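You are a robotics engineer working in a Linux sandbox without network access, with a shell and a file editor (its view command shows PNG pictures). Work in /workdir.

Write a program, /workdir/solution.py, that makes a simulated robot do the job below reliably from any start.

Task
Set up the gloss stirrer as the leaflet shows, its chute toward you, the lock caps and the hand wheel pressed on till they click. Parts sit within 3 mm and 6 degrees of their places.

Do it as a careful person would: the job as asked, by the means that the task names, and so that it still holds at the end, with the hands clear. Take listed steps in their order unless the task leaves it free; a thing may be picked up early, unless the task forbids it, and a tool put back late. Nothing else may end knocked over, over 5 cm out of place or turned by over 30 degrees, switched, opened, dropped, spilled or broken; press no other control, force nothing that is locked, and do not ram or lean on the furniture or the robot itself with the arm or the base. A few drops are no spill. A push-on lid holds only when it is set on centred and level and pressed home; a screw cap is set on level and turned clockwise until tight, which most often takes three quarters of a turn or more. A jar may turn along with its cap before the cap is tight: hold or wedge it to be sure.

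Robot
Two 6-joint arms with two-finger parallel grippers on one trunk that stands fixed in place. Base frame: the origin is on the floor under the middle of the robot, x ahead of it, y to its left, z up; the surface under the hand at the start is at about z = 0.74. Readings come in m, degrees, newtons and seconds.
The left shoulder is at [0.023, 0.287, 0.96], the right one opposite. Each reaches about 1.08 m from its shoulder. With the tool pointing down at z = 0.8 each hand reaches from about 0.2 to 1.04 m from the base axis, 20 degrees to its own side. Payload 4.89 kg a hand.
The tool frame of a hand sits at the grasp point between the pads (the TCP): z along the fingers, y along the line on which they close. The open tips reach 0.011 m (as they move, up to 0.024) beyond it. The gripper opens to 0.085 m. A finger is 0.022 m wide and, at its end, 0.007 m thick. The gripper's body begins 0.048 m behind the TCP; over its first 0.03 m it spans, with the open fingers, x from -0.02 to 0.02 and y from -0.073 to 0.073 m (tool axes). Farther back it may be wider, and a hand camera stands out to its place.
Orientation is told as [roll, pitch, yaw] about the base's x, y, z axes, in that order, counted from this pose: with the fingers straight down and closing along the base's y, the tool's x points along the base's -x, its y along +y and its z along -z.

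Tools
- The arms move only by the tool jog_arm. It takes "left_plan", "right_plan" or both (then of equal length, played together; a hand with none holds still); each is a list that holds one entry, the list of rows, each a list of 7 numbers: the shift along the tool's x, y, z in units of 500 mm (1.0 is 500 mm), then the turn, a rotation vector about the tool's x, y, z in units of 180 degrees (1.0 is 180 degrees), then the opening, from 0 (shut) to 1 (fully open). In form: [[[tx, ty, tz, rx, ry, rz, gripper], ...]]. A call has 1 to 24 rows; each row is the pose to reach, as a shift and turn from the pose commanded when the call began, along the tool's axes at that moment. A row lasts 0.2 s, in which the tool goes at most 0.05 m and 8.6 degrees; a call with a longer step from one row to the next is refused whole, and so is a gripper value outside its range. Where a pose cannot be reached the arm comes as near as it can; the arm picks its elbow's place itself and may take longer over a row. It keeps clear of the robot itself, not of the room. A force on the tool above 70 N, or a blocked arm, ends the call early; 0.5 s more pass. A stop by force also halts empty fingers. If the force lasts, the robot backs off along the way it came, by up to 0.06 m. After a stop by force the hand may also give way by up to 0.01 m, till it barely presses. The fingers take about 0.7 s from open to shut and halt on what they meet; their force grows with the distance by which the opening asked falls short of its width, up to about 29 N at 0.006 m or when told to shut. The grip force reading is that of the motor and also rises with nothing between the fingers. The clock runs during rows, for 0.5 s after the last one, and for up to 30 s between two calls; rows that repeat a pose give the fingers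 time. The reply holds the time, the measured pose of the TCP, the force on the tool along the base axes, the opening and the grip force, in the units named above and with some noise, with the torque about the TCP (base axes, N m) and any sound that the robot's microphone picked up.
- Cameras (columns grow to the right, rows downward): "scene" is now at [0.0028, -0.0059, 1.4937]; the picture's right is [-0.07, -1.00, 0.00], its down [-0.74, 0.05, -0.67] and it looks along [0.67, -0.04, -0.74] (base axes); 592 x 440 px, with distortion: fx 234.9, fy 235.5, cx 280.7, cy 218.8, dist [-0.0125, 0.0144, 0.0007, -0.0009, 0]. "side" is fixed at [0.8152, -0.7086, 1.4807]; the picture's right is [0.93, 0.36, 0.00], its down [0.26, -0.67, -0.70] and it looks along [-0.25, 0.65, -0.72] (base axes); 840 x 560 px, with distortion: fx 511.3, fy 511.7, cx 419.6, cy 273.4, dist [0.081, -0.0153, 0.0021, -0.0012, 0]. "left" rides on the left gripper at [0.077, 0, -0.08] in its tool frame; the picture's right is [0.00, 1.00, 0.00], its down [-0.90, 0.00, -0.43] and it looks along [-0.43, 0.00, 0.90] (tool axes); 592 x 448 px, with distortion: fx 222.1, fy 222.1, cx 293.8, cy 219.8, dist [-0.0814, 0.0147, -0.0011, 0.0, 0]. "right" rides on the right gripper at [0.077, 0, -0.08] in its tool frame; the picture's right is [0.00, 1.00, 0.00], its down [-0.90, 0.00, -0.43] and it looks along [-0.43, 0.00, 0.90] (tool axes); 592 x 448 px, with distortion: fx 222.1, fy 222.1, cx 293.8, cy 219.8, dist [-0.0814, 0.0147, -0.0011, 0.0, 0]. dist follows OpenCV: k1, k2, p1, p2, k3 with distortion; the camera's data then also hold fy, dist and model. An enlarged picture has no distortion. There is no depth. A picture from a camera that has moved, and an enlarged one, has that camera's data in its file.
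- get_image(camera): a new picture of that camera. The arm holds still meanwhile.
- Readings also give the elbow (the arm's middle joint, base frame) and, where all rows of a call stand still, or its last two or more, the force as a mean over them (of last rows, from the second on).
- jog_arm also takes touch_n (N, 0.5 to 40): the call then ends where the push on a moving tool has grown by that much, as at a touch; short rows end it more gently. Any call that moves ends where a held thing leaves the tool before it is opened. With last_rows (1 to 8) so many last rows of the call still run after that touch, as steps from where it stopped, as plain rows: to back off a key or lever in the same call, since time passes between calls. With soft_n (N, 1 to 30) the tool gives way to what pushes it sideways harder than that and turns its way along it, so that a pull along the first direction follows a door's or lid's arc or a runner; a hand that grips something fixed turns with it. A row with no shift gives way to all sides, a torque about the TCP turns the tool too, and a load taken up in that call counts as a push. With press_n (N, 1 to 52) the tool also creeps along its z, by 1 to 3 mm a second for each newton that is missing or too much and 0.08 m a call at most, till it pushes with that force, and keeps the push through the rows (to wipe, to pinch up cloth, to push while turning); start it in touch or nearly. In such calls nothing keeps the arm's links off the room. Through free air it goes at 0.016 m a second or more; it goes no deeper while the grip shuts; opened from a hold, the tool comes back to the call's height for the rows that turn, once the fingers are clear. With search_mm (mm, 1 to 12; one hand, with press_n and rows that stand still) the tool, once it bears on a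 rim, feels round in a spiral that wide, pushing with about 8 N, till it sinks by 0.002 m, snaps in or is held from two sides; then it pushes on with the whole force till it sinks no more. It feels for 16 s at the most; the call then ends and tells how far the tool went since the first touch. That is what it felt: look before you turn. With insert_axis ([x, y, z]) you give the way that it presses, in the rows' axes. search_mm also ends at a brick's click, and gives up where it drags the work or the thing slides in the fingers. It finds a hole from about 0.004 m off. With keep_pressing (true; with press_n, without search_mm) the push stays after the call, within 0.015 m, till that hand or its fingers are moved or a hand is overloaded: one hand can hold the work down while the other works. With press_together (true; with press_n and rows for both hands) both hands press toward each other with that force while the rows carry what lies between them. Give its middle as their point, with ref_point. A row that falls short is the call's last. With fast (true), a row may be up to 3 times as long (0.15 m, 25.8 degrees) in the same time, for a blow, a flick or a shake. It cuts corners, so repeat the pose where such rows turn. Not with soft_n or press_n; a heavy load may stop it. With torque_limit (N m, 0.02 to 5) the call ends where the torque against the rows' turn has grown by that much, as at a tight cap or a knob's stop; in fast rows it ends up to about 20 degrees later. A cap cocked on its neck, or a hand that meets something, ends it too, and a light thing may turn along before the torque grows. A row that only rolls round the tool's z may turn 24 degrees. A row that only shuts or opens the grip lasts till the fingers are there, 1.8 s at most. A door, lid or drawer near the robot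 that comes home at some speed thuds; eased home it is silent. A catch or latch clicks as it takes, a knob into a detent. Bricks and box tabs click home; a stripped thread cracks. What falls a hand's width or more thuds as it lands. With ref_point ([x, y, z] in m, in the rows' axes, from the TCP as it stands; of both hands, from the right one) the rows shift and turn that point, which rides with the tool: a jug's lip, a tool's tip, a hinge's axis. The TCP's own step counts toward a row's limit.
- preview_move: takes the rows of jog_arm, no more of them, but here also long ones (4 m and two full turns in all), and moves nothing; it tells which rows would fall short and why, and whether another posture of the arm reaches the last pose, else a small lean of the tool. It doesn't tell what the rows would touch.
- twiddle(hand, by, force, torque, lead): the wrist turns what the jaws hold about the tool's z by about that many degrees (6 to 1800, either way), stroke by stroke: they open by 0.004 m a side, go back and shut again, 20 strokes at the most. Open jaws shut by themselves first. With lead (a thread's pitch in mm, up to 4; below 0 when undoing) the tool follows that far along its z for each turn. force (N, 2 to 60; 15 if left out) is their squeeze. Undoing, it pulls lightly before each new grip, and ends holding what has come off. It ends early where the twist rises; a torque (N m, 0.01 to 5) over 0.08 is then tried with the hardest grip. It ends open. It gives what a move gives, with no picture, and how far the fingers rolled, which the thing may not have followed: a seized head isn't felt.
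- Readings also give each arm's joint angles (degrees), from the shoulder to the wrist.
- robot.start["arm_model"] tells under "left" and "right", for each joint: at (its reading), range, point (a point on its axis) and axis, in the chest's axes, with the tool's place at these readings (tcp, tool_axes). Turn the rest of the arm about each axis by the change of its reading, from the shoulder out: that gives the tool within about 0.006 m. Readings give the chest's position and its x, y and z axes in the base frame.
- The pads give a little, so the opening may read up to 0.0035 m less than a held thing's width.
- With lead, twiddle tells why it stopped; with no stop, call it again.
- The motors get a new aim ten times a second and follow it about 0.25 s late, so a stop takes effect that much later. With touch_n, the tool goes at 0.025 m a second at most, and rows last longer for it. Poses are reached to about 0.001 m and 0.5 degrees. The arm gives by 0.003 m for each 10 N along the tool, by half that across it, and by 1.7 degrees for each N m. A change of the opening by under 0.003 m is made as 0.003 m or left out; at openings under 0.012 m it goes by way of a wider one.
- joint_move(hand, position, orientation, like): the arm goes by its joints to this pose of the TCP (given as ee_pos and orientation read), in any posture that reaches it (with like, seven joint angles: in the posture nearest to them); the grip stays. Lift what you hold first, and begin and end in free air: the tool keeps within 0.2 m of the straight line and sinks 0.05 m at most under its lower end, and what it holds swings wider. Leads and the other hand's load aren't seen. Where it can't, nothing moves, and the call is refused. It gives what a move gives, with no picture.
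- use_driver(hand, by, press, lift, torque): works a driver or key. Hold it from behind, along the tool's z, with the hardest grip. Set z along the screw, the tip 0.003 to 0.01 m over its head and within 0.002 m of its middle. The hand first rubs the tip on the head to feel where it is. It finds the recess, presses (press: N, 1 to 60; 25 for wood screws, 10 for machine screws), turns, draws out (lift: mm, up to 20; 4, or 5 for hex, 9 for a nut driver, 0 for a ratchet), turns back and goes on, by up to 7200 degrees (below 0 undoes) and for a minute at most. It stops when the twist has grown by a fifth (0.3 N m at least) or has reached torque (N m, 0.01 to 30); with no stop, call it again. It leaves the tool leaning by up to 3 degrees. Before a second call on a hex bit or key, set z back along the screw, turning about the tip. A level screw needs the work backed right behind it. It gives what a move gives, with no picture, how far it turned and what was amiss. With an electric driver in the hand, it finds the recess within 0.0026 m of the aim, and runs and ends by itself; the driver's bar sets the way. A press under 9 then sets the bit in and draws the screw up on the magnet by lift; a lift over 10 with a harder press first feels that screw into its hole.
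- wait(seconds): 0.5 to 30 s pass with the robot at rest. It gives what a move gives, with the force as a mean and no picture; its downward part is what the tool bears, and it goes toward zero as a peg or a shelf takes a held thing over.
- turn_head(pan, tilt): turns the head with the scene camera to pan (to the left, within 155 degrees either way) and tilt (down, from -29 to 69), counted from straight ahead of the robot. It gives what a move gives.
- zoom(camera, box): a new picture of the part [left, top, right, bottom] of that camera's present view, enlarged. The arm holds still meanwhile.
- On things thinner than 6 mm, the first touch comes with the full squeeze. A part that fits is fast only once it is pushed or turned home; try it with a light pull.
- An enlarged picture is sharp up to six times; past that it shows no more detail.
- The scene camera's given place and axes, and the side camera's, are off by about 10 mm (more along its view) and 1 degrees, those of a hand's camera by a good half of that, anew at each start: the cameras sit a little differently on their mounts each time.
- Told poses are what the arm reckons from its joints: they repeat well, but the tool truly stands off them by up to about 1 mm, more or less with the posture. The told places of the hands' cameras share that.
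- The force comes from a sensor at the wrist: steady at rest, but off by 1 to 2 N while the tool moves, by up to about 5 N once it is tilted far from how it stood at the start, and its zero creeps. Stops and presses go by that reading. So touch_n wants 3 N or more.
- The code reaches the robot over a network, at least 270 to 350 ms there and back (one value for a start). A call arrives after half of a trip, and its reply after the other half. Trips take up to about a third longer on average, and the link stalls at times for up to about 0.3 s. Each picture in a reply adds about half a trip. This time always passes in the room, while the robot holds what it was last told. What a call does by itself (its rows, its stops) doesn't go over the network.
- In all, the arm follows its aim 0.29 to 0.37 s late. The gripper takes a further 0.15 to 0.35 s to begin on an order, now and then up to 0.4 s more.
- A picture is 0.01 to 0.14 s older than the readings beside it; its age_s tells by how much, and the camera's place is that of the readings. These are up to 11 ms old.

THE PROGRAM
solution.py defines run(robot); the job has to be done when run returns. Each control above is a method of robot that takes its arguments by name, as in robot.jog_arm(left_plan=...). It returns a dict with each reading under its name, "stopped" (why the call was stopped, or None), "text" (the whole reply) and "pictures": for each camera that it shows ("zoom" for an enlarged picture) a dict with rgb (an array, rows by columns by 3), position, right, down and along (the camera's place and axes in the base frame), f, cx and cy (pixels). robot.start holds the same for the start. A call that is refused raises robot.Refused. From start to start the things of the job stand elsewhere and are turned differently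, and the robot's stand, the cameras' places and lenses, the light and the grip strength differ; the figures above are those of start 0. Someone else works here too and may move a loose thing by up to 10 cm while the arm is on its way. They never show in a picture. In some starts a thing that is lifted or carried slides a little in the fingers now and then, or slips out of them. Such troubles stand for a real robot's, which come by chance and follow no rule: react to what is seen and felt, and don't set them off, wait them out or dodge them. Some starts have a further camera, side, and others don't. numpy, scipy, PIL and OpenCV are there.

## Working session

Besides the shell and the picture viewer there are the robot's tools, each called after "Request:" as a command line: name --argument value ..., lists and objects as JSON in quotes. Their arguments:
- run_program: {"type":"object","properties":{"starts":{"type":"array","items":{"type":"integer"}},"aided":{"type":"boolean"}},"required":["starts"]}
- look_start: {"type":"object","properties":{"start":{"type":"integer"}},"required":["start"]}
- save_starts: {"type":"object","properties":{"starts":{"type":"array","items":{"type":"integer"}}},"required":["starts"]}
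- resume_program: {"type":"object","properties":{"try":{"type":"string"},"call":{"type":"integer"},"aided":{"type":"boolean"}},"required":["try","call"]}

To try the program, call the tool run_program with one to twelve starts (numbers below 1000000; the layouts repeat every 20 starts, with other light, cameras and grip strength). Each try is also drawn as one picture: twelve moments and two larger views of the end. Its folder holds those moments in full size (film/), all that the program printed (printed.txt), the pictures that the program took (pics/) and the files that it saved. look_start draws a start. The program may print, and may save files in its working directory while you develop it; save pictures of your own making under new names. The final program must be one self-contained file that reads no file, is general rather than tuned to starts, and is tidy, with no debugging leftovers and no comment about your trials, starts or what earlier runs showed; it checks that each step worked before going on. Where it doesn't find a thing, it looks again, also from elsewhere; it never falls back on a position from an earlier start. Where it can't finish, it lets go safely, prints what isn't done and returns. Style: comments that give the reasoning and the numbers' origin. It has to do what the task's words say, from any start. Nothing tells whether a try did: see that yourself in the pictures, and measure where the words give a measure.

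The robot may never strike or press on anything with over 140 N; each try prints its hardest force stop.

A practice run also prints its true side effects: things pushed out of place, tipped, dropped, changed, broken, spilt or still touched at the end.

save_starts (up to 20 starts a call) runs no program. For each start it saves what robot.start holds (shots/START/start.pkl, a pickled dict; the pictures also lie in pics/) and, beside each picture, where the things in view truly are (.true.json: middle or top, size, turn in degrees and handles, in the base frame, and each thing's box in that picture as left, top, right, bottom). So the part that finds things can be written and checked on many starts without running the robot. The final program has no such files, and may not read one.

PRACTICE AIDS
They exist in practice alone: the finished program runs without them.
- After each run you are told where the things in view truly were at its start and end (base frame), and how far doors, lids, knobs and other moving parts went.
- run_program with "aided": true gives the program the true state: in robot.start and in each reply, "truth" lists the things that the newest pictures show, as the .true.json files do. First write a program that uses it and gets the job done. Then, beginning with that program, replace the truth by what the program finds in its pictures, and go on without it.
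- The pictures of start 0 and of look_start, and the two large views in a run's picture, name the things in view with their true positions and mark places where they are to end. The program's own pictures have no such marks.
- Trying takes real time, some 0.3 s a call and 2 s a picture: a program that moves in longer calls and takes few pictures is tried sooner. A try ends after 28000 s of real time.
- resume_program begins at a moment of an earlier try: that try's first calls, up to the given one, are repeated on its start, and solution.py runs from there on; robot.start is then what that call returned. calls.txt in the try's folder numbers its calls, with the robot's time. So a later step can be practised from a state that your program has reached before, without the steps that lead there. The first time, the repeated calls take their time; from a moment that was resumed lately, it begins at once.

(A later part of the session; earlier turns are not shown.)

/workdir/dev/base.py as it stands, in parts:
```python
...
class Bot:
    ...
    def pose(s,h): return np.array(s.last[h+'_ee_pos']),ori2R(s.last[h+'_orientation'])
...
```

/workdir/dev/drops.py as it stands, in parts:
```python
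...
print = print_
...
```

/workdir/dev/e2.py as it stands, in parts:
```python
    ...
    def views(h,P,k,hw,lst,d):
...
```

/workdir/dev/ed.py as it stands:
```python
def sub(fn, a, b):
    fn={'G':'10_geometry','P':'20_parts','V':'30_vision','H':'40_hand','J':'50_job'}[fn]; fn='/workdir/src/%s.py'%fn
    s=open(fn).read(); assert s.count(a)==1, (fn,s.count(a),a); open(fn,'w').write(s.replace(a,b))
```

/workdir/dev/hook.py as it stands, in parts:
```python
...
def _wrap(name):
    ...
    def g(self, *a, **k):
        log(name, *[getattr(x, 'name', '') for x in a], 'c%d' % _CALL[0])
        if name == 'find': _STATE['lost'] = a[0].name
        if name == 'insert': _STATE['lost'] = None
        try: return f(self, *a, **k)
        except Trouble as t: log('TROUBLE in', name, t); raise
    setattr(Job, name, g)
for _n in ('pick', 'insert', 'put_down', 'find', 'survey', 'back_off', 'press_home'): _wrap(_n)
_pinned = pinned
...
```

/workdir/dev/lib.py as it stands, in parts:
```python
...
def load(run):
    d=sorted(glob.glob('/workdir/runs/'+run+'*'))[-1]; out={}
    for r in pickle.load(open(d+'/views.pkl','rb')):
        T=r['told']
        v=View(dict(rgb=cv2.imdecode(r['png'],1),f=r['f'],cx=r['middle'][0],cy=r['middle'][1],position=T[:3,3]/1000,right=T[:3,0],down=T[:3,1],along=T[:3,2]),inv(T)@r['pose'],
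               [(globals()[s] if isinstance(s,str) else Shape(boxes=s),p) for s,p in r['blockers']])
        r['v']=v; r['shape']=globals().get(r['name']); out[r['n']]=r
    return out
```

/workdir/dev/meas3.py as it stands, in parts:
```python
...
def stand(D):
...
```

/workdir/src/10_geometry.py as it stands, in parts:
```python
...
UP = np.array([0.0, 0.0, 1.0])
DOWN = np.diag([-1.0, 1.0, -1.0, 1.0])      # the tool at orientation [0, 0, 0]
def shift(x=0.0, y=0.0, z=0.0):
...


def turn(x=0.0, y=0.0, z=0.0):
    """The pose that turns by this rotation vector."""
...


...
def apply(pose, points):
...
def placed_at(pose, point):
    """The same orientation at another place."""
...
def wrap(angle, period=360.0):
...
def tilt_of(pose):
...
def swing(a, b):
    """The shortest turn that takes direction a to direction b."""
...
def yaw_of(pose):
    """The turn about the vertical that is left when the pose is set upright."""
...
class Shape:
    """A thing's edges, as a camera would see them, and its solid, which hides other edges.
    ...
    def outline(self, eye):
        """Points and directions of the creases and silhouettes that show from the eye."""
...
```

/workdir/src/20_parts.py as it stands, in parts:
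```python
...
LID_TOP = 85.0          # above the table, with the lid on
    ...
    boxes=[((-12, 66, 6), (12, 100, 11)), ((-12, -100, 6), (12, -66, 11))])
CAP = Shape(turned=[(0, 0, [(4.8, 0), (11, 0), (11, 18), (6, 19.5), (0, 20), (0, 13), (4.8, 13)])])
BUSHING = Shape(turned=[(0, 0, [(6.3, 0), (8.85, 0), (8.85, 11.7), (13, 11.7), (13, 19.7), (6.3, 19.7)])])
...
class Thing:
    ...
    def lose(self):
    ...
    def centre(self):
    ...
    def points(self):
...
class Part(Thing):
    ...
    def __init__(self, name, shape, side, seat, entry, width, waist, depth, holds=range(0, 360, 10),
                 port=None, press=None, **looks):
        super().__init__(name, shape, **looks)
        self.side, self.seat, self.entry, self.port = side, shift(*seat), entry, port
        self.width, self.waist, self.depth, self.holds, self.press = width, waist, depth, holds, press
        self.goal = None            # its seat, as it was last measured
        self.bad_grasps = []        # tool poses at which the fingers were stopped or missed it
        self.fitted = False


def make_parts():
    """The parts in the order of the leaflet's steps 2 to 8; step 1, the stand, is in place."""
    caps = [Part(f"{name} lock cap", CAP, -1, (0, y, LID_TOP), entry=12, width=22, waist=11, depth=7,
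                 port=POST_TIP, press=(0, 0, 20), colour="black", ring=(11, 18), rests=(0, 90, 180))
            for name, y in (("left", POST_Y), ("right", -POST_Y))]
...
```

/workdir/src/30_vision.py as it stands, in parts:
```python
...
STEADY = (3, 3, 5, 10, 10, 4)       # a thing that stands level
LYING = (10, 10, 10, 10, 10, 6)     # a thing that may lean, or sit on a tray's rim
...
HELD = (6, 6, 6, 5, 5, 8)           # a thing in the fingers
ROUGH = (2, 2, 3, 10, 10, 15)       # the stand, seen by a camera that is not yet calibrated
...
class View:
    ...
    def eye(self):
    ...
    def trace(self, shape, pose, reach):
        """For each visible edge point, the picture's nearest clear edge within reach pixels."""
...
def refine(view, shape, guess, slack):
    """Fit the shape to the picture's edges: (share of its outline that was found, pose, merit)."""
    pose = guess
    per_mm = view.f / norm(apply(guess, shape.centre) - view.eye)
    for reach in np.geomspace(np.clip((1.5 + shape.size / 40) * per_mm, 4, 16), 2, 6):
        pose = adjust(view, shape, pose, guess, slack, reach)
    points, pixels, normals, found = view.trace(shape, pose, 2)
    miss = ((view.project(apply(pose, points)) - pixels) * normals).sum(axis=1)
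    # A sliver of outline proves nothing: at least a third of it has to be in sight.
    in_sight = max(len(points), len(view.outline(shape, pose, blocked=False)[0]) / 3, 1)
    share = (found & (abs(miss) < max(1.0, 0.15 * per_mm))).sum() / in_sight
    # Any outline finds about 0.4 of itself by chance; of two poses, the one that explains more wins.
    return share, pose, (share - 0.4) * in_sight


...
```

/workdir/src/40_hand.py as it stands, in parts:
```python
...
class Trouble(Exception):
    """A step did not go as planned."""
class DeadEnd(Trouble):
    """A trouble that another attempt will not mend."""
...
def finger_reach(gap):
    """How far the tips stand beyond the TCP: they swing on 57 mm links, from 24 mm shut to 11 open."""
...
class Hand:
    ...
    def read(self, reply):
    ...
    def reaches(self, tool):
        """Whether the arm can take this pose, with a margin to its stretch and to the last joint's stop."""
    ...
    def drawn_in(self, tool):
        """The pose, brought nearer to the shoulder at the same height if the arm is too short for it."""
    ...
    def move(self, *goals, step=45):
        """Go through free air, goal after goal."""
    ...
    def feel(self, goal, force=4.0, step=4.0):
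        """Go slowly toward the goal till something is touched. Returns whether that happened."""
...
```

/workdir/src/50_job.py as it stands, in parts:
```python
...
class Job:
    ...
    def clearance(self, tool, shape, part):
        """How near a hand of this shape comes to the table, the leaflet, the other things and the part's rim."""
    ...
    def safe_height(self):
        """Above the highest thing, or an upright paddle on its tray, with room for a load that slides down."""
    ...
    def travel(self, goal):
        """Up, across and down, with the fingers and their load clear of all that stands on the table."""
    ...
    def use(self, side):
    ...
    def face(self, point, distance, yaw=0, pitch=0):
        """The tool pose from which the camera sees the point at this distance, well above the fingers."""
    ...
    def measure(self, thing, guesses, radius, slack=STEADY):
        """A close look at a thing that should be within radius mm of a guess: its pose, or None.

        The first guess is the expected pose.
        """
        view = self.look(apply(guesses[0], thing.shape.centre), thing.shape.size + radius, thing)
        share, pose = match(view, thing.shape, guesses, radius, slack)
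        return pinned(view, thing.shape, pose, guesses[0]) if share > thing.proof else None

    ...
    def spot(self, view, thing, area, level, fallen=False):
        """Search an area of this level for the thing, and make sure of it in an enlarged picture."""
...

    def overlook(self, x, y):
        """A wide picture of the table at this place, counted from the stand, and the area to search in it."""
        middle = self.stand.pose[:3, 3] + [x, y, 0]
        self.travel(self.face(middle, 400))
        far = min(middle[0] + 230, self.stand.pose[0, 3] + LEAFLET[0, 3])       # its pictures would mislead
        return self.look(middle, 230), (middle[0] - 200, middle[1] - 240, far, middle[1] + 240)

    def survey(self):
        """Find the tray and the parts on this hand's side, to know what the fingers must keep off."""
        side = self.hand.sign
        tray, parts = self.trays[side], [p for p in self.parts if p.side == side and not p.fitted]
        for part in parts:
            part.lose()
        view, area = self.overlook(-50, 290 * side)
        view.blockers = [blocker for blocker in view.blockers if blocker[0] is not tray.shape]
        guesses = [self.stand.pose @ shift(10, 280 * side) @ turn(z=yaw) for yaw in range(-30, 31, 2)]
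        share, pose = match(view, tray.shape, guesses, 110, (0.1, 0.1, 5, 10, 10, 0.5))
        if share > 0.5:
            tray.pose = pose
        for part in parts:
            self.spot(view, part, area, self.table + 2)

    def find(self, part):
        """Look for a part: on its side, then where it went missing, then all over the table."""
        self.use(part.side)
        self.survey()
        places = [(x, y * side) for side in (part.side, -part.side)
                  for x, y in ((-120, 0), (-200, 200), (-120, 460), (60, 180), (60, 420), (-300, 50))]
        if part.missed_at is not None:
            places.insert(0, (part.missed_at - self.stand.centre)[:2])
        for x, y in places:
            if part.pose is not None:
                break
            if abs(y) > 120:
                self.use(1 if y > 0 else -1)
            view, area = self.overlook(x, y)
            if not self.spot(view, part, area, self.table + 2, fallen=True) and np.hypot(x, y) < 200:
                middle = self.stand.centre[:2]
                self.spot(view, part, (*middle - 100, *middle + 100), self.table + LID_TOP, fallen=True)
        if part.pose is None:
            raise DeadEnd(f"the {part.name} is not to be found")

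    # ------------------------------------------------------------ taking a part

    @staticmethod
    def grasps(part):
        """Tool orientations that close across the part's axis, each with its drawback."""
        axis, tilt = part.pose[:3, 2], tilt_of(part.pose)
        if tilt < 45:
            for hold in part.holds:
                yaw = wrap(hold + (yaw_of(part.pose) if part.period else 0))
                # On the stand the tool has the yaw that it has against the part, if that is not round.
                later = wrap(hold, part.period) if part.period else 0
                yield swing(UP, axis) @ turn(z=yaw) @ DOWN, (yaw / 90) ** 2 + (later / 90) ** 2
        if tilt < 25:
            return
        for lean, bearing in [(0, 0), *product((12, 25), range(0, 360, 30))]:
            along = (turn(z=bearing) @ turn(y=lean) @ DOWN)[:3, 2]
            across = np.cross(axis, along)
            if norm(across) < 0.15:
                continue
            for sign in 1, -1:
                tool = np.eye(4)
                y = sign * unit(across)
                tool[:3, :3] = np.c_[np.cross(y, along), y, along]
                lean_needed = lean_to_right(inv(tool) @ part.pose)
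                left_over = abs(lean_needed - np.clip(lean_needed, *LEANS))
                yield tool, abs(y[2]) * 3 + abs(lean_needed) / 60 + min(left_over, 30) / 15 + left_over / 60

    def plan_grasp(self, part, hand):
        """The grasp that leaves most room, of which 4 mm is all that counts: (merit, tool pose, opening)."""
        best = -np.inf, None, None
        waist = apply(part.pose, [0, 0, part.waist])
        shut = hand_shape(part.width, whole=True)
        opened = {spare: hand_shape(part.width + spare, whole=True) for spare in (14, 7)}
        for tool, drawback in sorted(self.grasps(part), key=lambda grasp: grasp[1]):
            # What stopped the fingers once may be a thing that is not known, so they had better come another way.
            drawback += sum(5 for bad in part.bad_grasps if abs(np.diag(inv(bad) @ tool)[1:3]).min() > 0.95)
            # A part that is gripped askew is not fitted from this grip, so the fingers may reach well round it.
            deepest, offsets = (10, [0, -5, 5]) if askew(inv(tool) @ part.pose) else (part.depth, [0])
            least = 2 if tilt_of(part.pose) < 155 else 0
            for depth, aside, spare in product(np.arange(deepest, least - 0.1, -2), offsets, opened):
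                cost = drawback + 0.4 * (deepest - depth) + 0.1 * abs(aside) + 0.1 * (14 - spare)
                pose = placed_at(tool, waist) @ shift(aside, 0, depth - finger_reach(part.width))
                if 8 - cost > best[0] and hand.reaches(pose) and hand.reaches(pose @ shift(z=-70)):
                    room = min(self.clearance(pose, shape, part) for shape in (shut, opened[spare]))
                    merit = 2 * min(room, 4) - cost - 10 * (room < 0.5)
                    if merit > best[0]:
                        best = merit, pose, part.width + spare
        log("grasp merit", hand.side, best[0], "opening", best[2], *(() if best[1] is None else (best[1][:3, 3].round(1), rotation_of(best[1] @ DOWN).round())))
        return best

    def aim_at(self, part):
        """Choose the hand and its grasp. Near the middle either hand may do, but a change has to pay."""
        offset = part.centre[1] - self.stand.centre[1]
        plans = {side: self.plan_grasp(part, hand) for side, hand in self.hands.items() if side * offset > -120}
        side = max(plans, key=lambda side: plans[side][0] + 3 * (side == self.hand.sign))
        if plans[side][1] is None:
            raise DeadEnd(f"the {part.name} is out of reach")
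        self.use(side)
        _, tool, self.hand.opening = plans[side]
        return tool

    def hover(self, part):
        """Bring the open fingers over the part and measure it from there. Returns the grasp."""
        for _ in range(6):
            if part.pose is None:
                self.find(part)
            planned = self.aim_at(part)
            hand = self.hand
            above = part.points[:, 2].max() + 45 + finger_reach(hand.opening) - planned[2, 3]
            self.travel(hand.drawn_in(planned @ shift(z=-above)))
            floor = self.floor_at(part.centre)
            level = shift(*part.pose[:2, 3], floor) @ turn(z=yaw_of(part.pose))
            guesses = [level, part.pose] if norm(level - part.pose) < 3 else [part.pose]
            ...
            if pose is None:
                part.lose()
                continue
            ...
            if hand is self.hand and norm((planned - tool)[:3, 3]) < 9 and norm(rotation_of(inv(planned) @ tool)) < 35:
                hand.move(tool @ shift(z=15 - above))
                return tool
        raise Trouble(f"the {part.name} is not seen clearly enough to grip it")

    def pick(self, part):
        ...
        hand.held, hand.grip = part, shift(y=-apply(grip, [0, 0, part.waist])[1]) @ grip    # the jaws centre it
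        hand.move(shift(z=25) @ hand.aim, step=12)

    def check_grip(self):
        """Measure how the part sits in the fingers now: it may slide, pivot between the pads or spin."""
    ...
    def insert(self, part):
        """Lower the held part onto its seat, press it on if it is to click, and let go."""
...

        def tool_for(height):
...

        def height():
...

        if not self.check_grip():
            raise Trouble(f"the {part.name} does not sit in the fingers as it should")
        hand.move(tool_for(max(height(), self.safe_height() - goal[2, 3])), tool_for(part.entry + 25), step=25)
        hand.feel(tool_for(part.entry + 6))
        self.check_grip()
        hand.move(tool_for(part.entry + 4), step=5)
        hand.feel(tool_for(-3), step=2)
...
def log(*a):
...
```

View /tmp/a.png

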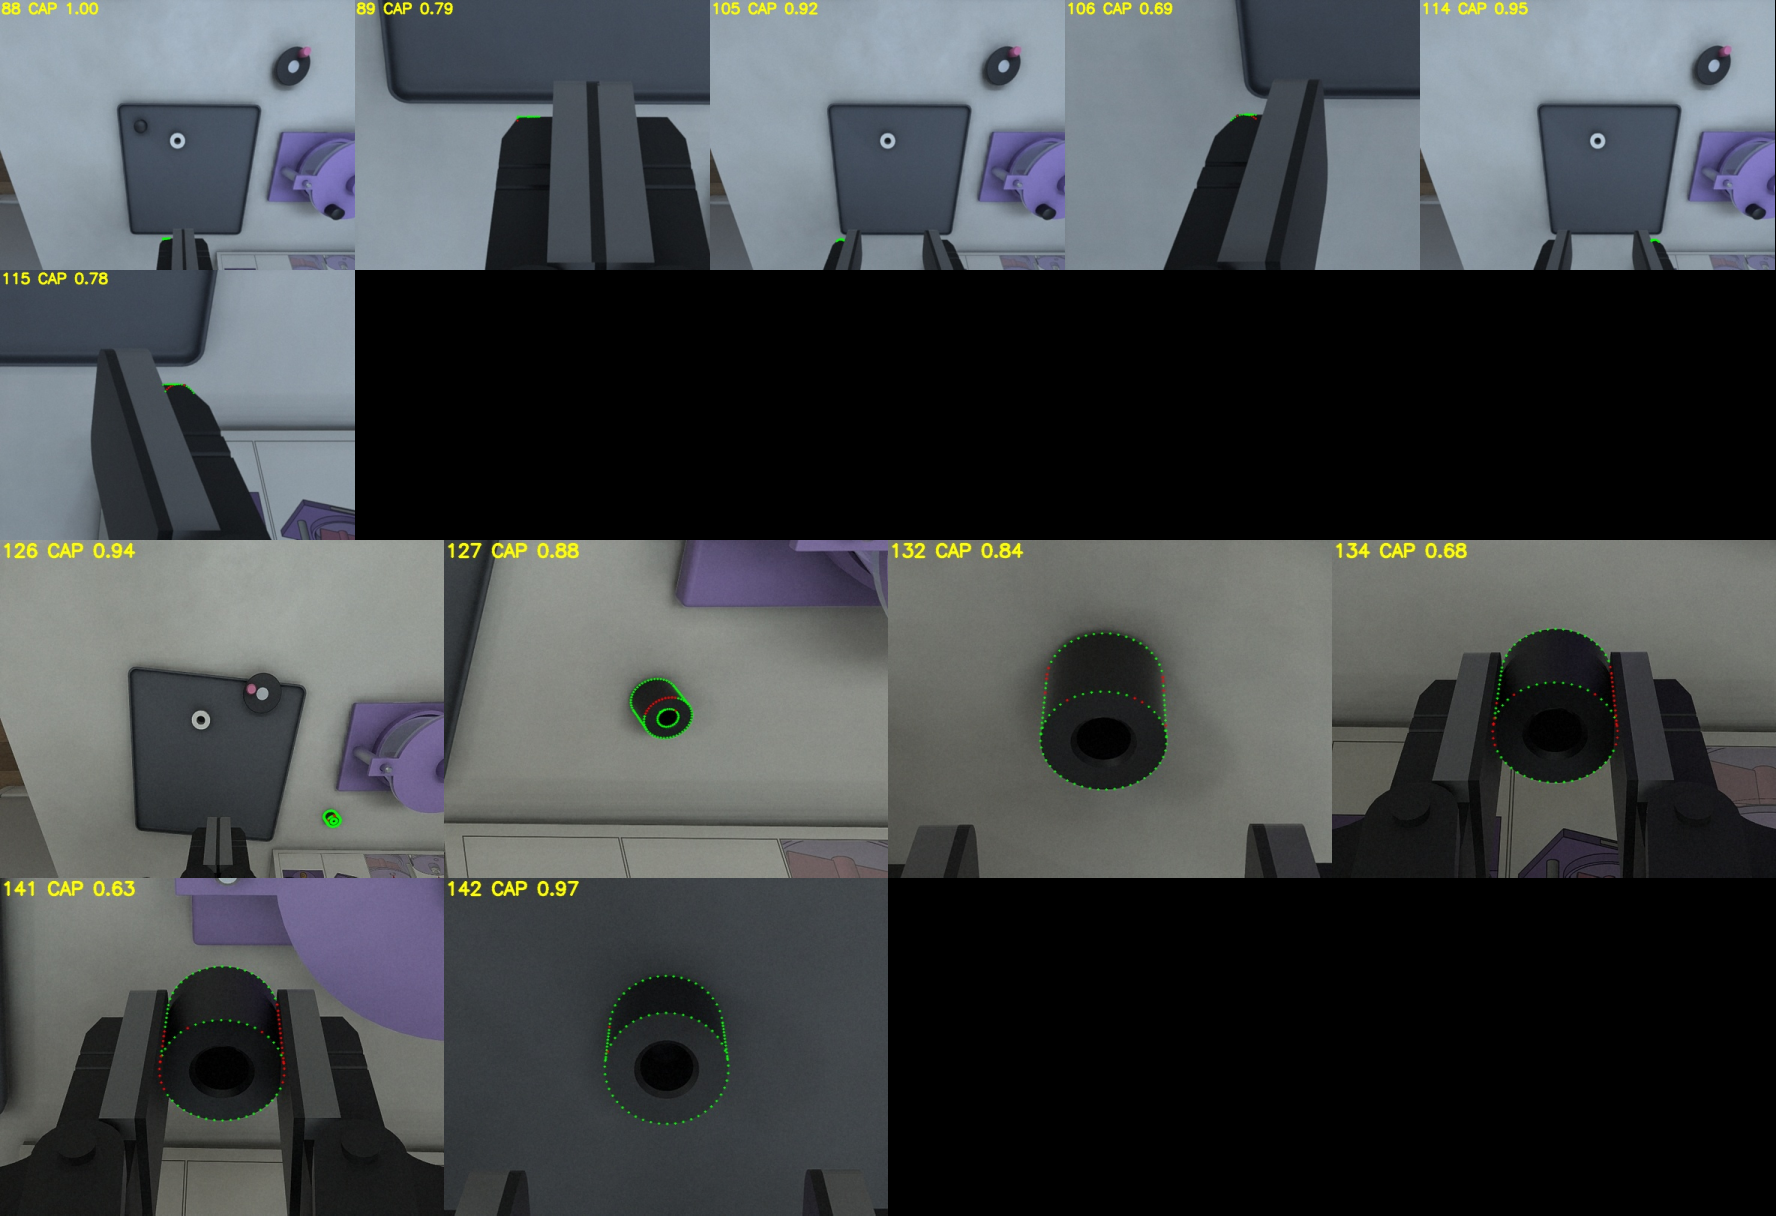

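```bash
cd /workdir && python3 - <<'E'
exec(open('dev/ed.py').read())
sub('P','''CAP = Shape(turned=[(0, 0, [(4.8, 0), (11, 0), (11, 18), (6, 19.5), (0, 20), (0, 13), (4.8, 13)])])''',
'''CAP = Shape(turned=[(0, 0, [(5.7, 0), (11, 0), (11, 18), (6, 19.5), (0, 20), (0, 13), (4.7, 13), (4.7, 1)])])''')
E
cat > dev/t10.py <<'E'
exec(open('/workdir/dev/lib.py').read())
cap=make_parts()[3]
def both(r):
    v=r['v']; c=apply(r['fit'],CAP.centre); out=[]
    for tilt in 0,180:
        P=placed_at(np.eye(4),c)@turn(y=tilt)@shift(*-CAP.centre)
        best=max((refine(v,CAP,shift(z=dz)@P,LYING) for dz in (-2,0,2)),key=lambda f:f[2]); out.append('%.2f/%5.1f'%(best[0],best[2]))
    return out
for run in sys.argv[1:]:
    R=load(run)
    for n,r in R.items():
        if r['name']=='CAP' and r['q']>0.6 and (tilt_of(r['fit'])<20 or tilt_of(r['fit'])>160) and r['slack']!=STEADY and r['v'].f>400:
            print(run,n,'held' if r['slack']==HELD else '    ','%.2f'%r['q'],'dist %.0f'%norm(r['v'].eye-r['fit'][:3,3]),both(r))
E
sed -i '1i import sys' dev/t10.py; python3 dev/t10.py 017_start30 016_start37 016_start52 2>&1 | tail -60
```

```text
017_start30 25      0.97 dist 414 ['0.97/ 52.2', '0.56/ 26.8']
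017_start30 30      0.98 dist 405 ['0.98/ 52.6', '0.55/ 25.8']
017_start30 66      0.97 dist 413 ['0.97/ 51.6', '0.53/ 22.2']
017_start30 72      0.97 dist 404 ['0.97/ 51.6', '0.55/ 24.8']
017_start30 86      0.98 dist 413 ['0.98/ 52.6', '0.56/ 27.2']
017_start30 91      0.98 dist 404 ['0.97/ 52.2', '0.54/ 23.4']
017_start30 107      0.88 dist 191 ['0.88/ 43.6', '0.50/ 16.0']
017_start30 110      0.98 dist 414 ['0.98/ 53.2', '0.56/ 26.8']
017_start30 114      0.93 dist 403 ['0.93/ 48.6', '0.54/ 22.8']
017_start30 119      0.91 dist 191 ['0.90/ 45.6', '0.53/ 21.0']
017_start30 121 held 0.67 dist 140 ['0.66/ 23.6', '0.36/ -6.0']
017_start30 122 held 0.68 dist 140 ['0.68/ 25.6', '0.39/ -1.0']
017_start30 124      0.92 dist 193 ['0.92/ 47.6', '0.52/ 20.0']
017_start30 127      0.88 dist 488 ['0.90/ 46.8', '0.91/ 80.4']
017_start30 132      0.84 dist 188 ['0.85/ 41.2', '0.84/ 71.0']
017_start30 134 held 0.68 dist 140 ['0.68/ 25.6', '0.72/ 50.4']
017_start30 135 held 0.70 dist 140 ['0.69/ 26.6', '0.74/ 54.4']
017_start30 136 held 0.67 dist 140 ['0.68/ 25.6', '0.74/ 54.4']
017_start30 138 held 0.73 dist 140 ['0.73/ 29.6', '0.74/ 54.4']
017_start30 139 held 0.70 dist 140 ['0.69/ 26.6', '0.75/ 56.4']
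017_start30 140 held 0.67 dist 140 ['0.66/ 23.6', '0.74/ 53.4']
017_start30 141 held 0.63 dist 140 ['0.64/ 21.6', '0.74/ 53.4']
017_start30 142      0.97 dist 193 ['0.97/ 51.6', '0.95/ 90.0']
017_start30 144 held 0.63 dist 139 ['0.63/ 20.6', '0.69/ 46.0']
017_start30 146 held 0.64 dist 139 ['0.64/ 21.6', '0.70/ 48.0']
017_start30 147 held 0.64 dist 139 ['0.63/ 20.6', '0.67/ 43.0']
017_start30 148      0.96 dist 192 ['0.96/ 50.6', '0.93/ 87.0']
017_start30 150 held 0.73 dist 139 ['0.73/ 29.6', '0.73/ 53.0']
017_start30 151 held 0.73 dist 139 ['0.73/ 29.6', '0.74/ 55.0']
017_start30 152 held 0.64 dist 139 ['0.74/ 30.6', '0.74/ 54.0']
017_start30 154 held 0.64 dist 139 ['0.64/ 21.6', '0.72/ 51.4']
017_start30 155 held 0.63 dist 139 ['0.64/ 21.6', '0.71/ 49.4']
017_start30 156      0.92 dist 192 ['0.92/ 47.6', '0.93/ 88.0']
017_start30 158 held 0.67 dist 139 ['0.69/ 26.6', '0.72/ 50.4']
017_start30 159 held 0.76 dist 139 ['0.76/ 32.6', '0.81/ 64.4']
017_start30 160 held 0.71 dist 139 ['0.71/ 28.6', '0.74/ 54.4']
017_start30 162 held 0.67 dist 139 ['0.67/ 24.6', '0.72/ 51.4']
017_start30 163 held 0.69 dist 139 ['0.69/ 26.6', '0.77/ 59.4']
017_start30 164 held 0.69 dist 139 ['0.69/ 26.6', '0.75/ 56.4']
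017_start30 165 held 0.69 dist 139 ['0.70/ 27.6', '0.76/ 57.4']
016_start37 25      0.95 dist 411 ['0.96/ 51.2', '0.60/ 33.8']
016_start37 30      0.93 dist 403 ['0.93/ 49.2', '0.55/ 25.4']
016_start37 50      0.91 dist 184 ['0.91/ 46.6', '0.53/ 21.4']
016_start37 52 held 0.78 dist 134 ['0.79/ 35.6', '0.48/ 12.6']
016_start37 53 held 0.76 dist 134 ['0.76/ 32.6', '0.46/ 10.0']
016_start37 54 held 0.80 dist 134 ['0.81/ 36.4', '0.48/ 11.8']
016_start37 56      0.91 dist 185 ['0.91/ 46.6', '0.52/ 20.4']
016_start37 58 held 0.76 dist 134 ['0.78/ 33.4', '0.46/ 10.0']
016_start37 59 held 0.80 dist 134 ['0.80/ 35.4', '0.49/ 13.4']
016_start37 60 held 0.78 dist 134 ['0.79/ 34.4', '0.47/ 11.4']
016_start52 25      0.96 dist 407 ['0.96/ 51.2', '0.61/ 35.8']
016_start52 31      0.93 dist 398 ['0.93/ 48.0', '0.54/ 23.8']
016_start52 51      0.96 dist 177 ['0.96/ 50.6', '0.58/ 29.4']
016_start52 53 held 0.83 dist 127 ['0.83/ 33.8', '0.46/  9.0']
016_start52 54 held 0.75 dist 127 ['0.75/ 27.2', '0.44/  6.0']
016_start52 56      0.97 dist 178 ['0.97/ 51.6', '0.57/ 27.4']
016_start52 58 held 0.78 dist 127 ['0.78/ 29.8', '0.44/  5.6']
016_start52 59 held 0.76 dist 127 ['0.76/ 27.8', '0.43/  4.6']
016_start52 60 held 0.78 dist 127 ['0.78/ 29.2', '0.44/  6.0']
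```

```bash
cd /workdir && cat > dev/margins.py <<'E'
import sys,glob,pickle,collections,numpy as np
exec(open('/workdir/dev/lib.py').read())
S=collections.defaultdict(list)
for pat in sys.argv[1:]:
  for d in sorted(glob.glob('/workdir/runs/'+pat+'*')):
    for r in pickle.load(open(d+'/views.pkl','rb')):
        dist=norm(r['pose'][:3,3]-r['fit'][:3,3])
        kind={HELD:'held',ROUGH:'rough'}.get(tuple(r['slack']))
        if kind is None:
            if r['radius']==10: kind='seated'
            elif r['radius']==15 and r['slack']==LYING and dist<300: kind='hover'
            elif r['radius']==8: kind='confirm'
            elif r['radius']==5: kind='port'
            elif r['name']=='STAND': kind='check'
            elif 'TRAY' in r['name']: kind='tray'
            else: continue
        S[r['name'],kind].append((round(float(r['q']),2),d.split('/')[-1].replace('start','')+':%d'%r['n']))
for k in sorted(S):
    v=sorted(S[k]); print(k,len(v),'med %.2f'%v[len(v)//2][0],' '.join('%.2f(%s)'%x for x in v[:5]))
E
python3 dev/margins.py 012 013 016
```

```text
('BOWL', 'confirm') 20 med 0.78 0.71(012_26:10) 0.72(016_50:10) 0.74(012_22:10) 0.75(016_40:10) 0.75(016_52:10)
('BOWL', 'held') 38 med 0.73 0.47(013_31:34) 0.50(013_31:35) 0.51(012_22:33) 0.55(012_22:34) 0.56(013_29:35)
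('BOWL', 'hover') 9 med 0.82 0.16(016_39:37) 0.79(016_50:33) 0.81(016_38:34) 0.82(016_37:35) 0.82(016_40:36)
('BOWL', 'seated') 19 med 0.81 0.70(012_22:35) 0.76(012_26:38) 0.76(013_29:37) 0.76(016_50:37) 0.77(013_24:36)
('BOWL_PIN', 'port') 19 med 1.00 1.00(012_22:37) 1.00(012_23:39) 1.00(012_25:38) 1.00(012_26:40) 1.00(013_21:38)
('BOWL_TRAY', 'tray') 22 med 0.87 0.65(013_27:8) 0.65(013_28:8) 0.80(012_23:8) 0.80(013_21:8) 0.81(016_37:8)
('BUSHING', 'confirm') 21 med 0.94 0.90(012_25:29) 0.92(013_24:29) 0.92(013_31:29) 0.92(016_37:32) 0.93(012_26:30)
('BUSHING', 'held') 38 med 0.84 0.75(016_38:64) 0.77(013_28:62) 0.79(012_26:62) 0.79(013_29:77) 0.82(012_22:59)
('BUSHING', 'hover') 21 med 0.93 0.01(016_37:63) 0.88(013_21:59) 0.88(013_27:57) 0.88(013_36:58) 0.88(016_38:61)
('BUSHING', 'seated') 19 med 0.94 0.89(012_26:63) 0.89(016_38:65) 0.90(013_29:79) 0.90(016_52:66) 0.91(012_25:62)
('CAP', 'confirm') 47 med 0.92 0.33(013_29:27) 0.36(013_29:63) 0.38(013_29:61) 0.38(016_52:29) 0.42(012_23:26)
('CAP', 'held') 88 med 0.81 0.60(013_28:57) 0.68(013_28:56) 0.69(013_28:55) 0.70(013_28:51) 0.70(016_40:53)
('CAP', 'hover') 38 med 0.91 0.86(013_24:52) 0.87(016_38:55) 0.88(013_27:47) 0.88(013_27:52) 0.88(013_28:48)
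('CAP', 'seated') 38 med 0.93 0.79(013_36:57) 0.82(016_50:58) 0.84(013_24:56) 0.85(016_53:61) 0.87(012_26:58)
('CHUTE', 'confirm') 24 med 0.90 0.33(012_22:75) 0.40(012_22:80) 0.62(012_26:14) 0.71(012_22:82) 0.80(013_27:14)
('CHUTE', 'held') 48 med 0.82 0.47(012_22:68) 0.55(012_22:84) 0.56(012_26:70) 0.71(012_22:91) 0.74(013_35:68)
('CHUTE', 'hover') 33 med 0.86 0.58(012_22:83) 0.60(012_26:69) 0.69(012_22:67) 0.74(012_22:69) 0.80(012_22:85)
('CHUTE', 'seated') 19 med 0.89 0.84(012_22:92) 0.85(012_23:72) 0.85(016_50:73) 0.86(016_40:75) 0.87(012_25:72)
('CHUTE_HOLE', 'port') 19 med 1.00 0.88(013_24:68) 0.90(016_52:73) 0.93(012_25:69) 0.93(012_26:75) 0.93(013_31:135)
('LID', 'confirm') 19 med 0.91 0.90(012_23:22) 0.90(012_25:22) 0.90(013_21:23) 0.90(013_24:22) 0.90(013_31:22)
('LID', 'held') 43 med 0.91 0.84(013_29:51) 0.85(013_29:47) 0.85(016_38:48) 0.87(013_29:52) 0.87(016_38:47)
('LID', 'hover') 7 med 0.97 0.96(016_37:45) 0.96(016_52:46) 0.97(016_38:44) 0.97(016_39:62) 0.98(016_40:46)
('LID', 'seated') 20 med 0.86 0.74(012_25:46) 0.77(016_38:49) 0.82(013_29:53) 0.84(013_24:46) 0.84(013_27:46)
('LID_TRAY', 'tray') 24 med 0.95 0.85(013_31:64) 0.92(016_50:20) 0.94(012_25:20) 0.94(013_24:20) 0.94(013_29:59)
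('PADDLE', 'confirm') 19 med 0.91 0.86(012_23:12) 0.88(012_22:12) 0.88(012_26:12) 0.88(013_21:13) 0.89(013_28:13)
('PADDLE', 'held') 38 med 0.84 0.77(012_22:38) 0.78(013_29:41) 0.79(012_23:41) 0.79(012_26:41) 0.79(013_24:40)
('PADDLE', 'hover') 19 med 0.90 0.87(012_22:36) 0.87(016_50:38) 0.88(012_26:39) 0.89(012_23:38) 0.89(013_24:37)
('PADDLE', 'seated') 19 med 0.89 0.87(012_22:40) 0.88(013_24:41) 0.88(013_27:41) 0.88(016_37:44) 0.89(012_23:42)
('POST_TIP', 'port') 38 med 0.94 0.85(016_37:57) 0.89(012_22:47) 0.89(016_38:56) 0.91(013_24:53) 0.91(013_27:48)
('SHAFT_IN_BUSHING', 'port') 19 med 0.98 0.94(012_25:64) 0.94(016_52:68) 0.97(013_24:63) 0.97(013_31:130) 0.97(016_37:75)
('SHAFT_IN_HUB', 'port') 19 med 1.00 0.94(012_22:58) 0.98(016_52:63) 1.00(012_23:59) 1.00(012_25:59) 1.00(012_26:60)
('STAND', 'check') 39 med 0.84 0.76(013_31:43) 0.77(013_29:44) 0.77(016_37:46) 0.77(016_40:47) 0.78(013_21:43)
('STAND', 'rough') 228 med 0.88 0.76(016_50:1) 0.76(016_50:2) 0.78(012_26:2) 0.80(012_26:1) 0.80(016_40:1)
('WHEEL', 'confirm') 26 med 0.88 0.24(013_31:87) 0.33(013_31:72) 0.34(013_31:91) 0.83(012_23:32) 0.83(013_28:32)
('WHEEL', 'held') 38 med 0.86 0.76(013_29:82) 0.79(016_37:77) 0.80(013_28:67) 0.80(013_29:83) 0.80(016_38:68)
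('WHEEL', 'hover') 8 med 0.86 0.79(016_40:66) 0.82(016_39:87) 0.85(016_39:83) 0.85(016_52:67) 0.86(016_38:66)
('WHEEL', 'seated') 19 med 0.87 0.81(013_24:66) 0.82(013_21:68) 0.84(013_36:67) 0.85(013_35:66) 0.85(016_38:70)
```

```bash
cd /workdir && python3 - <<'E'
import cv2,numpy as np
ims=[cv2.imread('runs/%s/m%03d.jpg'%a) for a in (('013_start31',34),('013_start31',35),('012_start22',33),('013_start28',57),('012_start25',46),('013_start27',8))]
cv2.imwrite('/tmp/a.png',np.vstack([np.hstack(ims[:3]),np.hstack(ims[3:])]))
E
```

```text
(no output)
```

View /tmp/a.png

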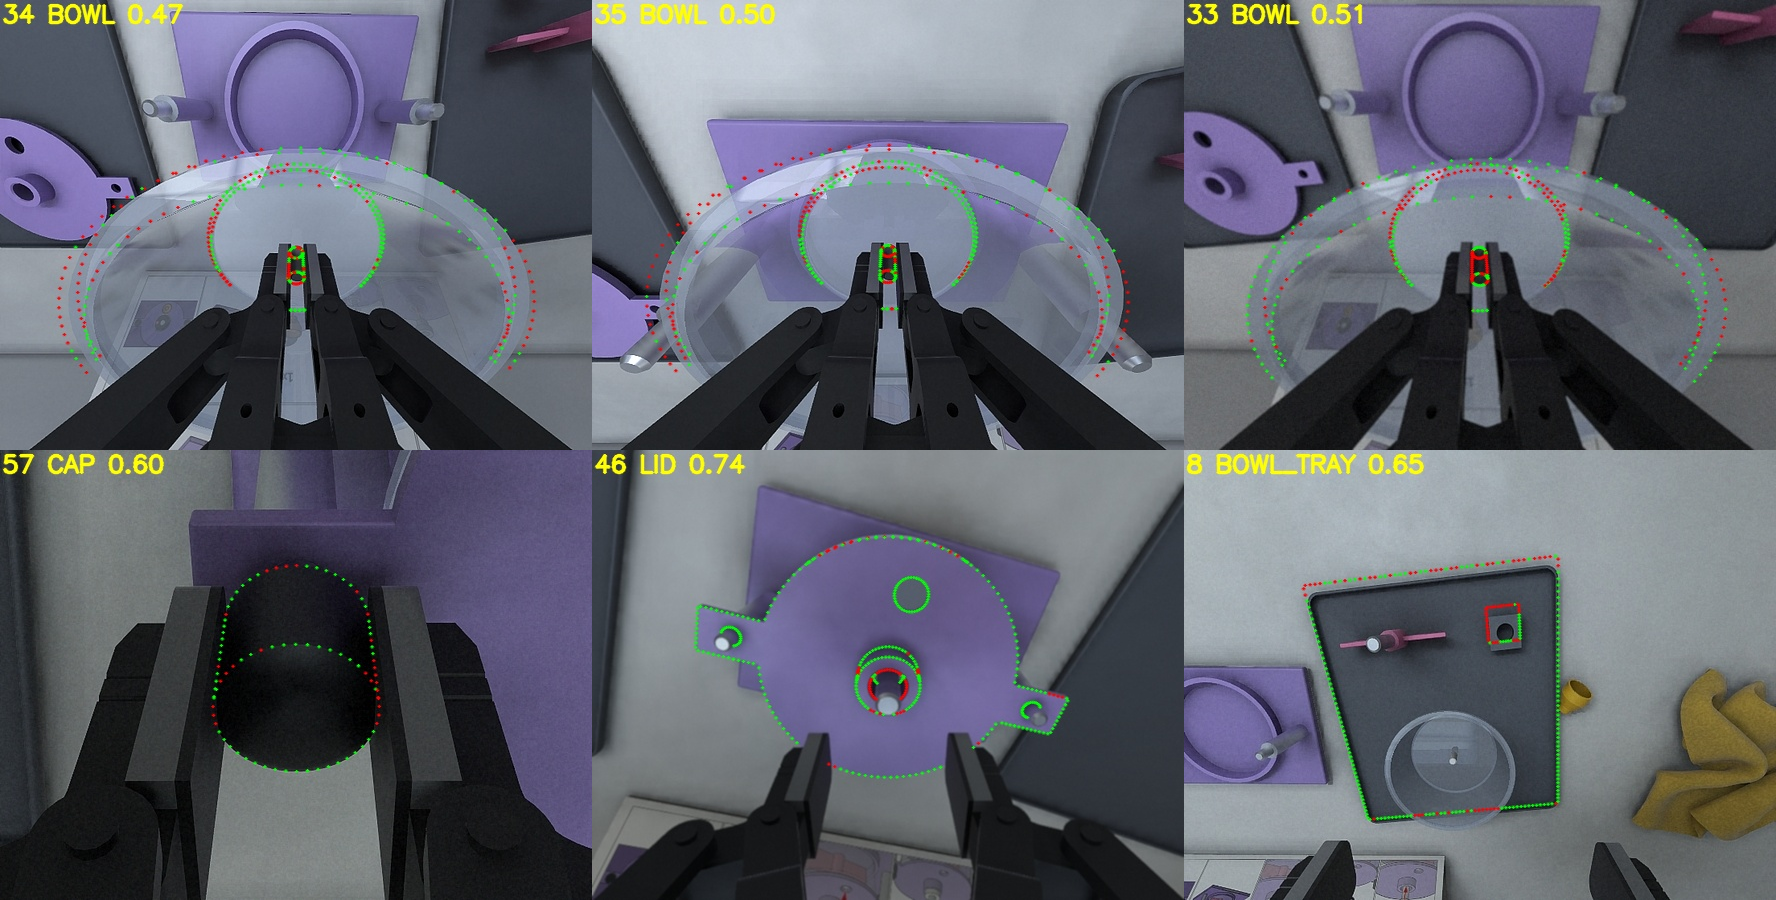

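```bash
cd /workdir && cat > dev/t11.py <<'E'
import sys,collections
exec(open('/workdir/dev/lib.py').read())
S=collections.defaultdict(list)
for run in sys.argv[1:]:
    for n,r in load(run).items():
        if r['q']>0.55 and r['shape'] is not None:
            v=r['v']; pts,px,nr,f=v.trace(r['shape'],r['fit'],2)
            e=np.linalg.eigvalsh(nr[f].T@nr[f]/f.sum())[0]
            vis=len(pts)/len(v.outline(r['shape'],r['fit'],False)[0])
            S[r['name']].append((round(e,2),round(vis,2),run[-2:]+':%d'%n))
for k in S: print(k,len(S[k]),' '.join('%.2f/%.2f(%s)'%x for x in sorted(S[k])[:(24 if k=='CAP' else 4)]), '| min vis',' '.join('%.2f/%.2f(%s)'%x for x in sorted(S[k],key=lambda x:x[1])[:3]))
E
python3 dev/t11.py 017_start32 017_start33 016_start37 016_start39
```

```text
STAND 57 0.43/0.79(32:79) 0.44/0.91(33:16) 0.44/0.94(39:19) 0.44/0.94(39:6) | min vis 0.45/0.72(33:187) 0.43/0.79(32:79) 0.45/0.80(39:63)
BOWL_TRAY 13 0.46/0.91(33:293) 0.46/0.91(33:36) 0.46/0.91(33:54) 0.48/0.88(33:121) | min vis 0.48/0.88(33:121) 0.48/0.89(33:69) 0.46/0.91(33:36)
BOWL 36 0.41/0.64(32:51) 0.42/0.64(32:35) 0.43/0.80(33:52) 0.43/0.82(32:52) | min vis 0.45/0.61(33:50) 0.46/0.61(33:51) 0.44/0.61(39:48)
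PADDLE 73 0.13/0.51(33:81) 0.22/1.00(33:101) 0.23/0.50(33:71) 0.23/0.63(33:138) | min vis 0.47/0.38(33:119) 0.39/0.39(33:166) 0.23/0.50(33:71)
CHUTE 42 0.19/1.00(33:294) 0.22/1.00(33:295) 0.23/1.00(33:296) 0.36/0.92(39:94) | min vis 0.50/0.77(33:303) 0.49/0.91(39:96) 0.49/0.92(37:83)
LID_TRAY 34 0.44/0.87(33:257) 0.44/0.88(33:192) 0.44/0.88(33:224) 0.46/0.89(33:205) | min vis 0.44/0.87(33:257) 0.44/0.88(33:192) 0.44/0.88(33:224)
LID 24 0.39/0.90(37:47) 0.40/0.89(32:81) 0.40/0.89(37:48) 0.41/0.89(32:80) | min vis 0.42/0.87(33:188) 0.42/0.87(33:189) 0.45/0.88(32:82)
CAP 272 0.00/0.44(32:214) 0.00/0.45(32:133) 0.00/1.00(32:187) 0.00/1.00(32:215) 0.01/0.20(32:212) 0.01/0.20(32:213) 0.01/0.50(32:335) 0.01/0.51(32:104) 0.01/1.00(32:147) 0.01/1.00(32:248) 0.02/0.24(32:137) 0.02/0.50(32:161) 0.02/1.00(32:245) 0.02/1.00(32:466) 0.03/0.45(32:201) 0.03/0.46(32:323) 0.03/0.65(32:270) 0.03/1.00(32:288) 0.04/0.28(32:89) 0.04/0.41(32:88) 0.05/0.31(32:313) 0.05/0.44(32:312) 0.05/0.46(32:447) 0.05/1.00(32:149) | min vis 0.01/0.20(32:212) 0.01/0.20(32:213) 0.18/0.23(32:103)
BUSHING 91 0.01/1.00(33:275) 0.01/1.00(33:278) 0.02/0.45(33:279) 0.04/0.32(33:261) | min vis 0.04/0.32(33:261) 0.19/0.40(33:273) 0.45/0.44(33:268)
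WHEEL 81 0.39/1.00(32:110) 0.39/1.00(32:263) 0.39/1.00(32:328) 0.39/1.00(32:343) | min vis 0.47/0.99(33:289) 0.47/0.99(33:290) 0.48/0.99(37:76)
BOWL_PIN 5 0.47/1.00(33:182) 0.47/1.00(37:41) 0.48/1.00(32:54) 0.48/1.00(32:74) | min vis 0.48/1.00(32:54) 0.48/1.00(32:74) 0.47/1.00(33:182)
PADDLE_core 24 0.02/0.26(33:152) 0.18/0.87(33:88) 0.19/1.00(33:131) 0.20/0.74(33:82) | min vis 0.38/0.19(33:161) 0.02/0.26(33:152) 0.36/0.33(32:66)
POST_TIP 8 0.47/1.00(32:95) 0.47/1.00(37:51) 0.48/1.00(33:217) 0.48/1.00(33:222) | min vis 0.47/1.00(32:95) 0.48/1.00(33:217) 0.48/1.00(33:222)
SHAFT_IN_HUB 3 0.47/1.00(37:70) 0.47/1.00(39:79) 0.48/1.00(33:283) | min vis 0.48/1.00(33:283) 0.47/1.00(37:70) 0.47/1.00(39:79)
SHAFT_IN_BUSHING 3 0.47/1.00(33:288) 0.47/1.00(37:75) 0.47/1.00(39:88) | min vis 0.47/1.00(33:288) 0.47/1.00(37:75) 0.47/1.00(39:88)
CHUTE_HOLE 3 0.47/1.00(33:300) 0.47/1.00(37:80) 0.47/1.00(39:93) | min vis 0.47/1.00(33:300) 0.47/1.00(37:80) 0.47/1.00(39:93)
```

```bash
cd /workdir && python3 - <<'E'
exec(open('dev/ed.py').read())
sub('V','''    # A sliver of outline proves nothing: at least a third of it has to be in sight.
    in_sight = max(len(points), len(view.outline(shape, pose, blocked=False)[0]) / 3, 1)
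    share = (found & (abs(miss) < max(1.0, 0.15 * per_mm))).sum() / in_sight
''','''    normals = normals[found & (abs(miss) < max(1.0, 0.15 * per_mm))]
    # A sliver of outline proves nothing: at least a third of it has to be in sight, and a sixth
    # of the edges has to run across the rest, since any straight edge matches a ring seen edge-on.
    in_sight = max(len(points), len(view.outline(shape, pose, blocked=False)[0]) / 3, 1)
    share = min(len(normals), 6 * np.linalg.eigvalsh(normals.T @ normals)[0]) / in_sight
''')

sub('J','''        The first guess is the expected pose.
        """''','''        The first guess is the expected pose. Knowing where to look, we ask less proof than in a search.
        """''')
sub('J','''if share > thing.proof else None''','''if share > max(thing.proof - 0.1, 0.45) else None''')

sub('J','''            for hold in part.holds:
                yaw = wrap(hold + (yaw_of(part.pose) if part.period else 0))
                # On the stand the tool has the yaw that it has against the part, if that is not round.
                later = wrap(hold, part.period) if part.period else 0
                yield swing(UP, axis) @ turn(z=yaw) @ DOWN, (yaw / 90) ** 2 + (later / 90) ** 2
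''','''            # A leaning tool reaches under an overhang, but then the part has to be set down and gripped anew.
            for hold, (lean, bother) in product(part.holds, ((0, 0), (25, 10), (-25, 10), (40, 11), (-40, 11))):
                yaw = wrap(hold + (yaw_of(part.pose) if part.period else 0))
                # On the stand the tool has the yaw that it has against the part, if that is not round.
                later = wrap(hold, part.period) if part.period else 0
                tool = swing(UP, axis) @ turn(z=yaw) @ DOWN @ turn(y=lean)
                yield tool, (yaw / 90) ** 2 + (later / 90) ** 2 + bother
''')
sub('J','''                if 8 - cost > best[0] and hand.reaches(pose) and hand.reaches(pose @ shift(z=-70)):
                    room = min(self.clearance(pose, shape, part) for shape in (shut, opened[spare]))
                    merit = 2 * min(room, 4) - cost - 10 * (room < 0.5)
                    if merit > best[0]:
                        best = merit, pose, part.width + spare
''','''                before = pose @ shift(z=-part.standoff)
                if 8 - cost > best[0] and hand.reaches(pose) and hand.reaches(before):
                    room = min(self.clearance(pose, shape, part) for shape in (shut, opened[spare]))
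                    merit = 2 * min(room, 4) - cost - 10 * (room < 0.5)
                    if merit > best[0] and room > -8 and self.clearance(before, opened[spare], part) > 5:
                        best = merit, pose, part.width + spare
''')
sub('P','''        self.fitted = False
''','''        self.fitted = False

    @property
    def standoff(self):
        """How far the tool draws back from a grasp to have its tips 45 mm above the part's top."""
        return self.points[:, 2].max() + 45 - apply(self.pose, [0, 0, self.waist])[2] + self.depth
''')
sub('J','''            raise DeadEnd(f"the {part.name} is out of reach")
''','''            part.lose()
            raise Trouble(f"the fingers cannot get at the {part.name}")
''')
sub('J','''        for _ in range(6):
            if part.pose is None:
                self.find(part)
            planned = self.aim_at(part)
            hand = self.hand
            above = part.points[:, 2].max() + 45 + finger_reach(hand.opening) - planned[2, 3]
            self.travel(hand.drawn_in(planned @ shift(z=-above)))
''','''        search = self.search(part)
        for _ in range(15):
            if part.pose is None and not any(search):
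                raise DeadEnd(f"the {part.name} is not to be found")
            planned = self.aim_at(part)
            hand = self.hand
            self.travel(planned @ shift(z=-part.standoff))
''')
sub('J','''                hand.move(tool @ shift(z=15 - above))
''','''                hand.move(tool @ shift(z=15 - part.standoff))
''')
sub('J','''        hand.move(shift(z=25) @ hand.aim, step=12)

''','''        hand.move(hand.aim @ shift(z=20 - part.standoff), step=12)

''')
a=open('src/50_job.py').read()
i=a.index('    def find(self'); j=a.index('    # ------------------------------------------------------------ taking a part')
a=a[:i]+'''    def search(self, part):
        """Look for a part on its side, then where it went missing, then all over the table, and that twice.

        Yields after each look whether it was spotted, so that the search can go on after a false alarm.
        """
        places = [(x, y * side) for side in (part.side, -part.side)
                  for x, y in ((-120, 0), (-200, 200), (-120, 460), (60, 180), (60, 420), (-300, 50))]
        if part.missed_at is not None:
            places.insert(0, (part.missed_at - self.stand.centre)[:2])
        for yaw in 0, 40:
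            self.use(part.side)
            self.survey()
            yield part.pose is not None
            for x, y in places:
                if abs(y) > 120:
                    self.use(1 if y > 0 else -1)
                view, area = self.overlook(x, y, yaw)
                middle = self.stand.centre[:2]
                on_top = np.hypot(x, y) < 200 and self.parts[0].fitted
                yield (self.spot(view, part, area, self.table + 2, fallen=True) or
                       on_top and self.spot(view, part, (*middle - 100, *middle + 100), self.table + LID_TOP, True))

'''+a[j:]
open('src/50_job.py','w').write(a)
sub('J','''    def overlook(self, x, y):''','''    def overlook(self, x, y, yaw=0):''')
sub('J','''        self.travel(self.face(middle, 400))''','''        self.travel(self.face(middle, 400, yaw))''')

sub('J','''        if not self.check_grip():
            raise Trouble(f"the {part.name} does not sit in the fingers as it should")
        hand.move(tool_for(max(height(), self.safe_height() - goal[2, 3])), tool_for(part.entry + 25), step=25)
        hand.feel(tool_for(part.entry + 6))
        self.check_grip()
''','''        seen = self.check_grip()        # if it is not, the part may hang lower than we think: go down by feel
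        high = max(height(), self.safe_height() - goal[2, 3])
        hand.move(tool_for(high), tool_for(part.entry + 25 if seen else high), step=25)
        touched = hand.feel(tool_for(part.entry + 6))
        if not self.check_grip() and touched:
            raise Trouble(f"the {part.name} does not sit in the fingers as it should")
''')
s=open('dev/hook.py').read()
s=s.replace("if name == 'find': _STATE","if name == 'search': _STATE").replace("'put_down', 'find', 'survey'","'put_down', 'search', 'overlook', 'survey'")
s=s.replace("if name == 'search': _STATE['lost'] = a[0].name","if name == 'search': _STATE['part'] = a[0].name\n        if name == 'survey': _STATE['lost'] = _STATE.get('part')")
s=s.replace("log(name, *[getattr(x, 'name', '') for x in a], 'c%d' % _CALL[0])","if name != 'search': log(name, *[getattr(x, 'name', x) for x in a], 'c%d' % _CALL[0])")
open('dev/hook.py','w').write(s)
E
./build.sh dev/hook.py dev/drops.py; grep -n "def standoff" -A4 src/20_parts.py
```

```text
1502 solution.py
111:    def standoff(self):
112-        """How far the tool draws back from a grasp to have its tips 45 mm above the part's top."""
113-        return self.points[:, 2].max() + 45 - apply(self.pose, [0, 0, self.waist])[2] + self.depth
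114-
115-
```

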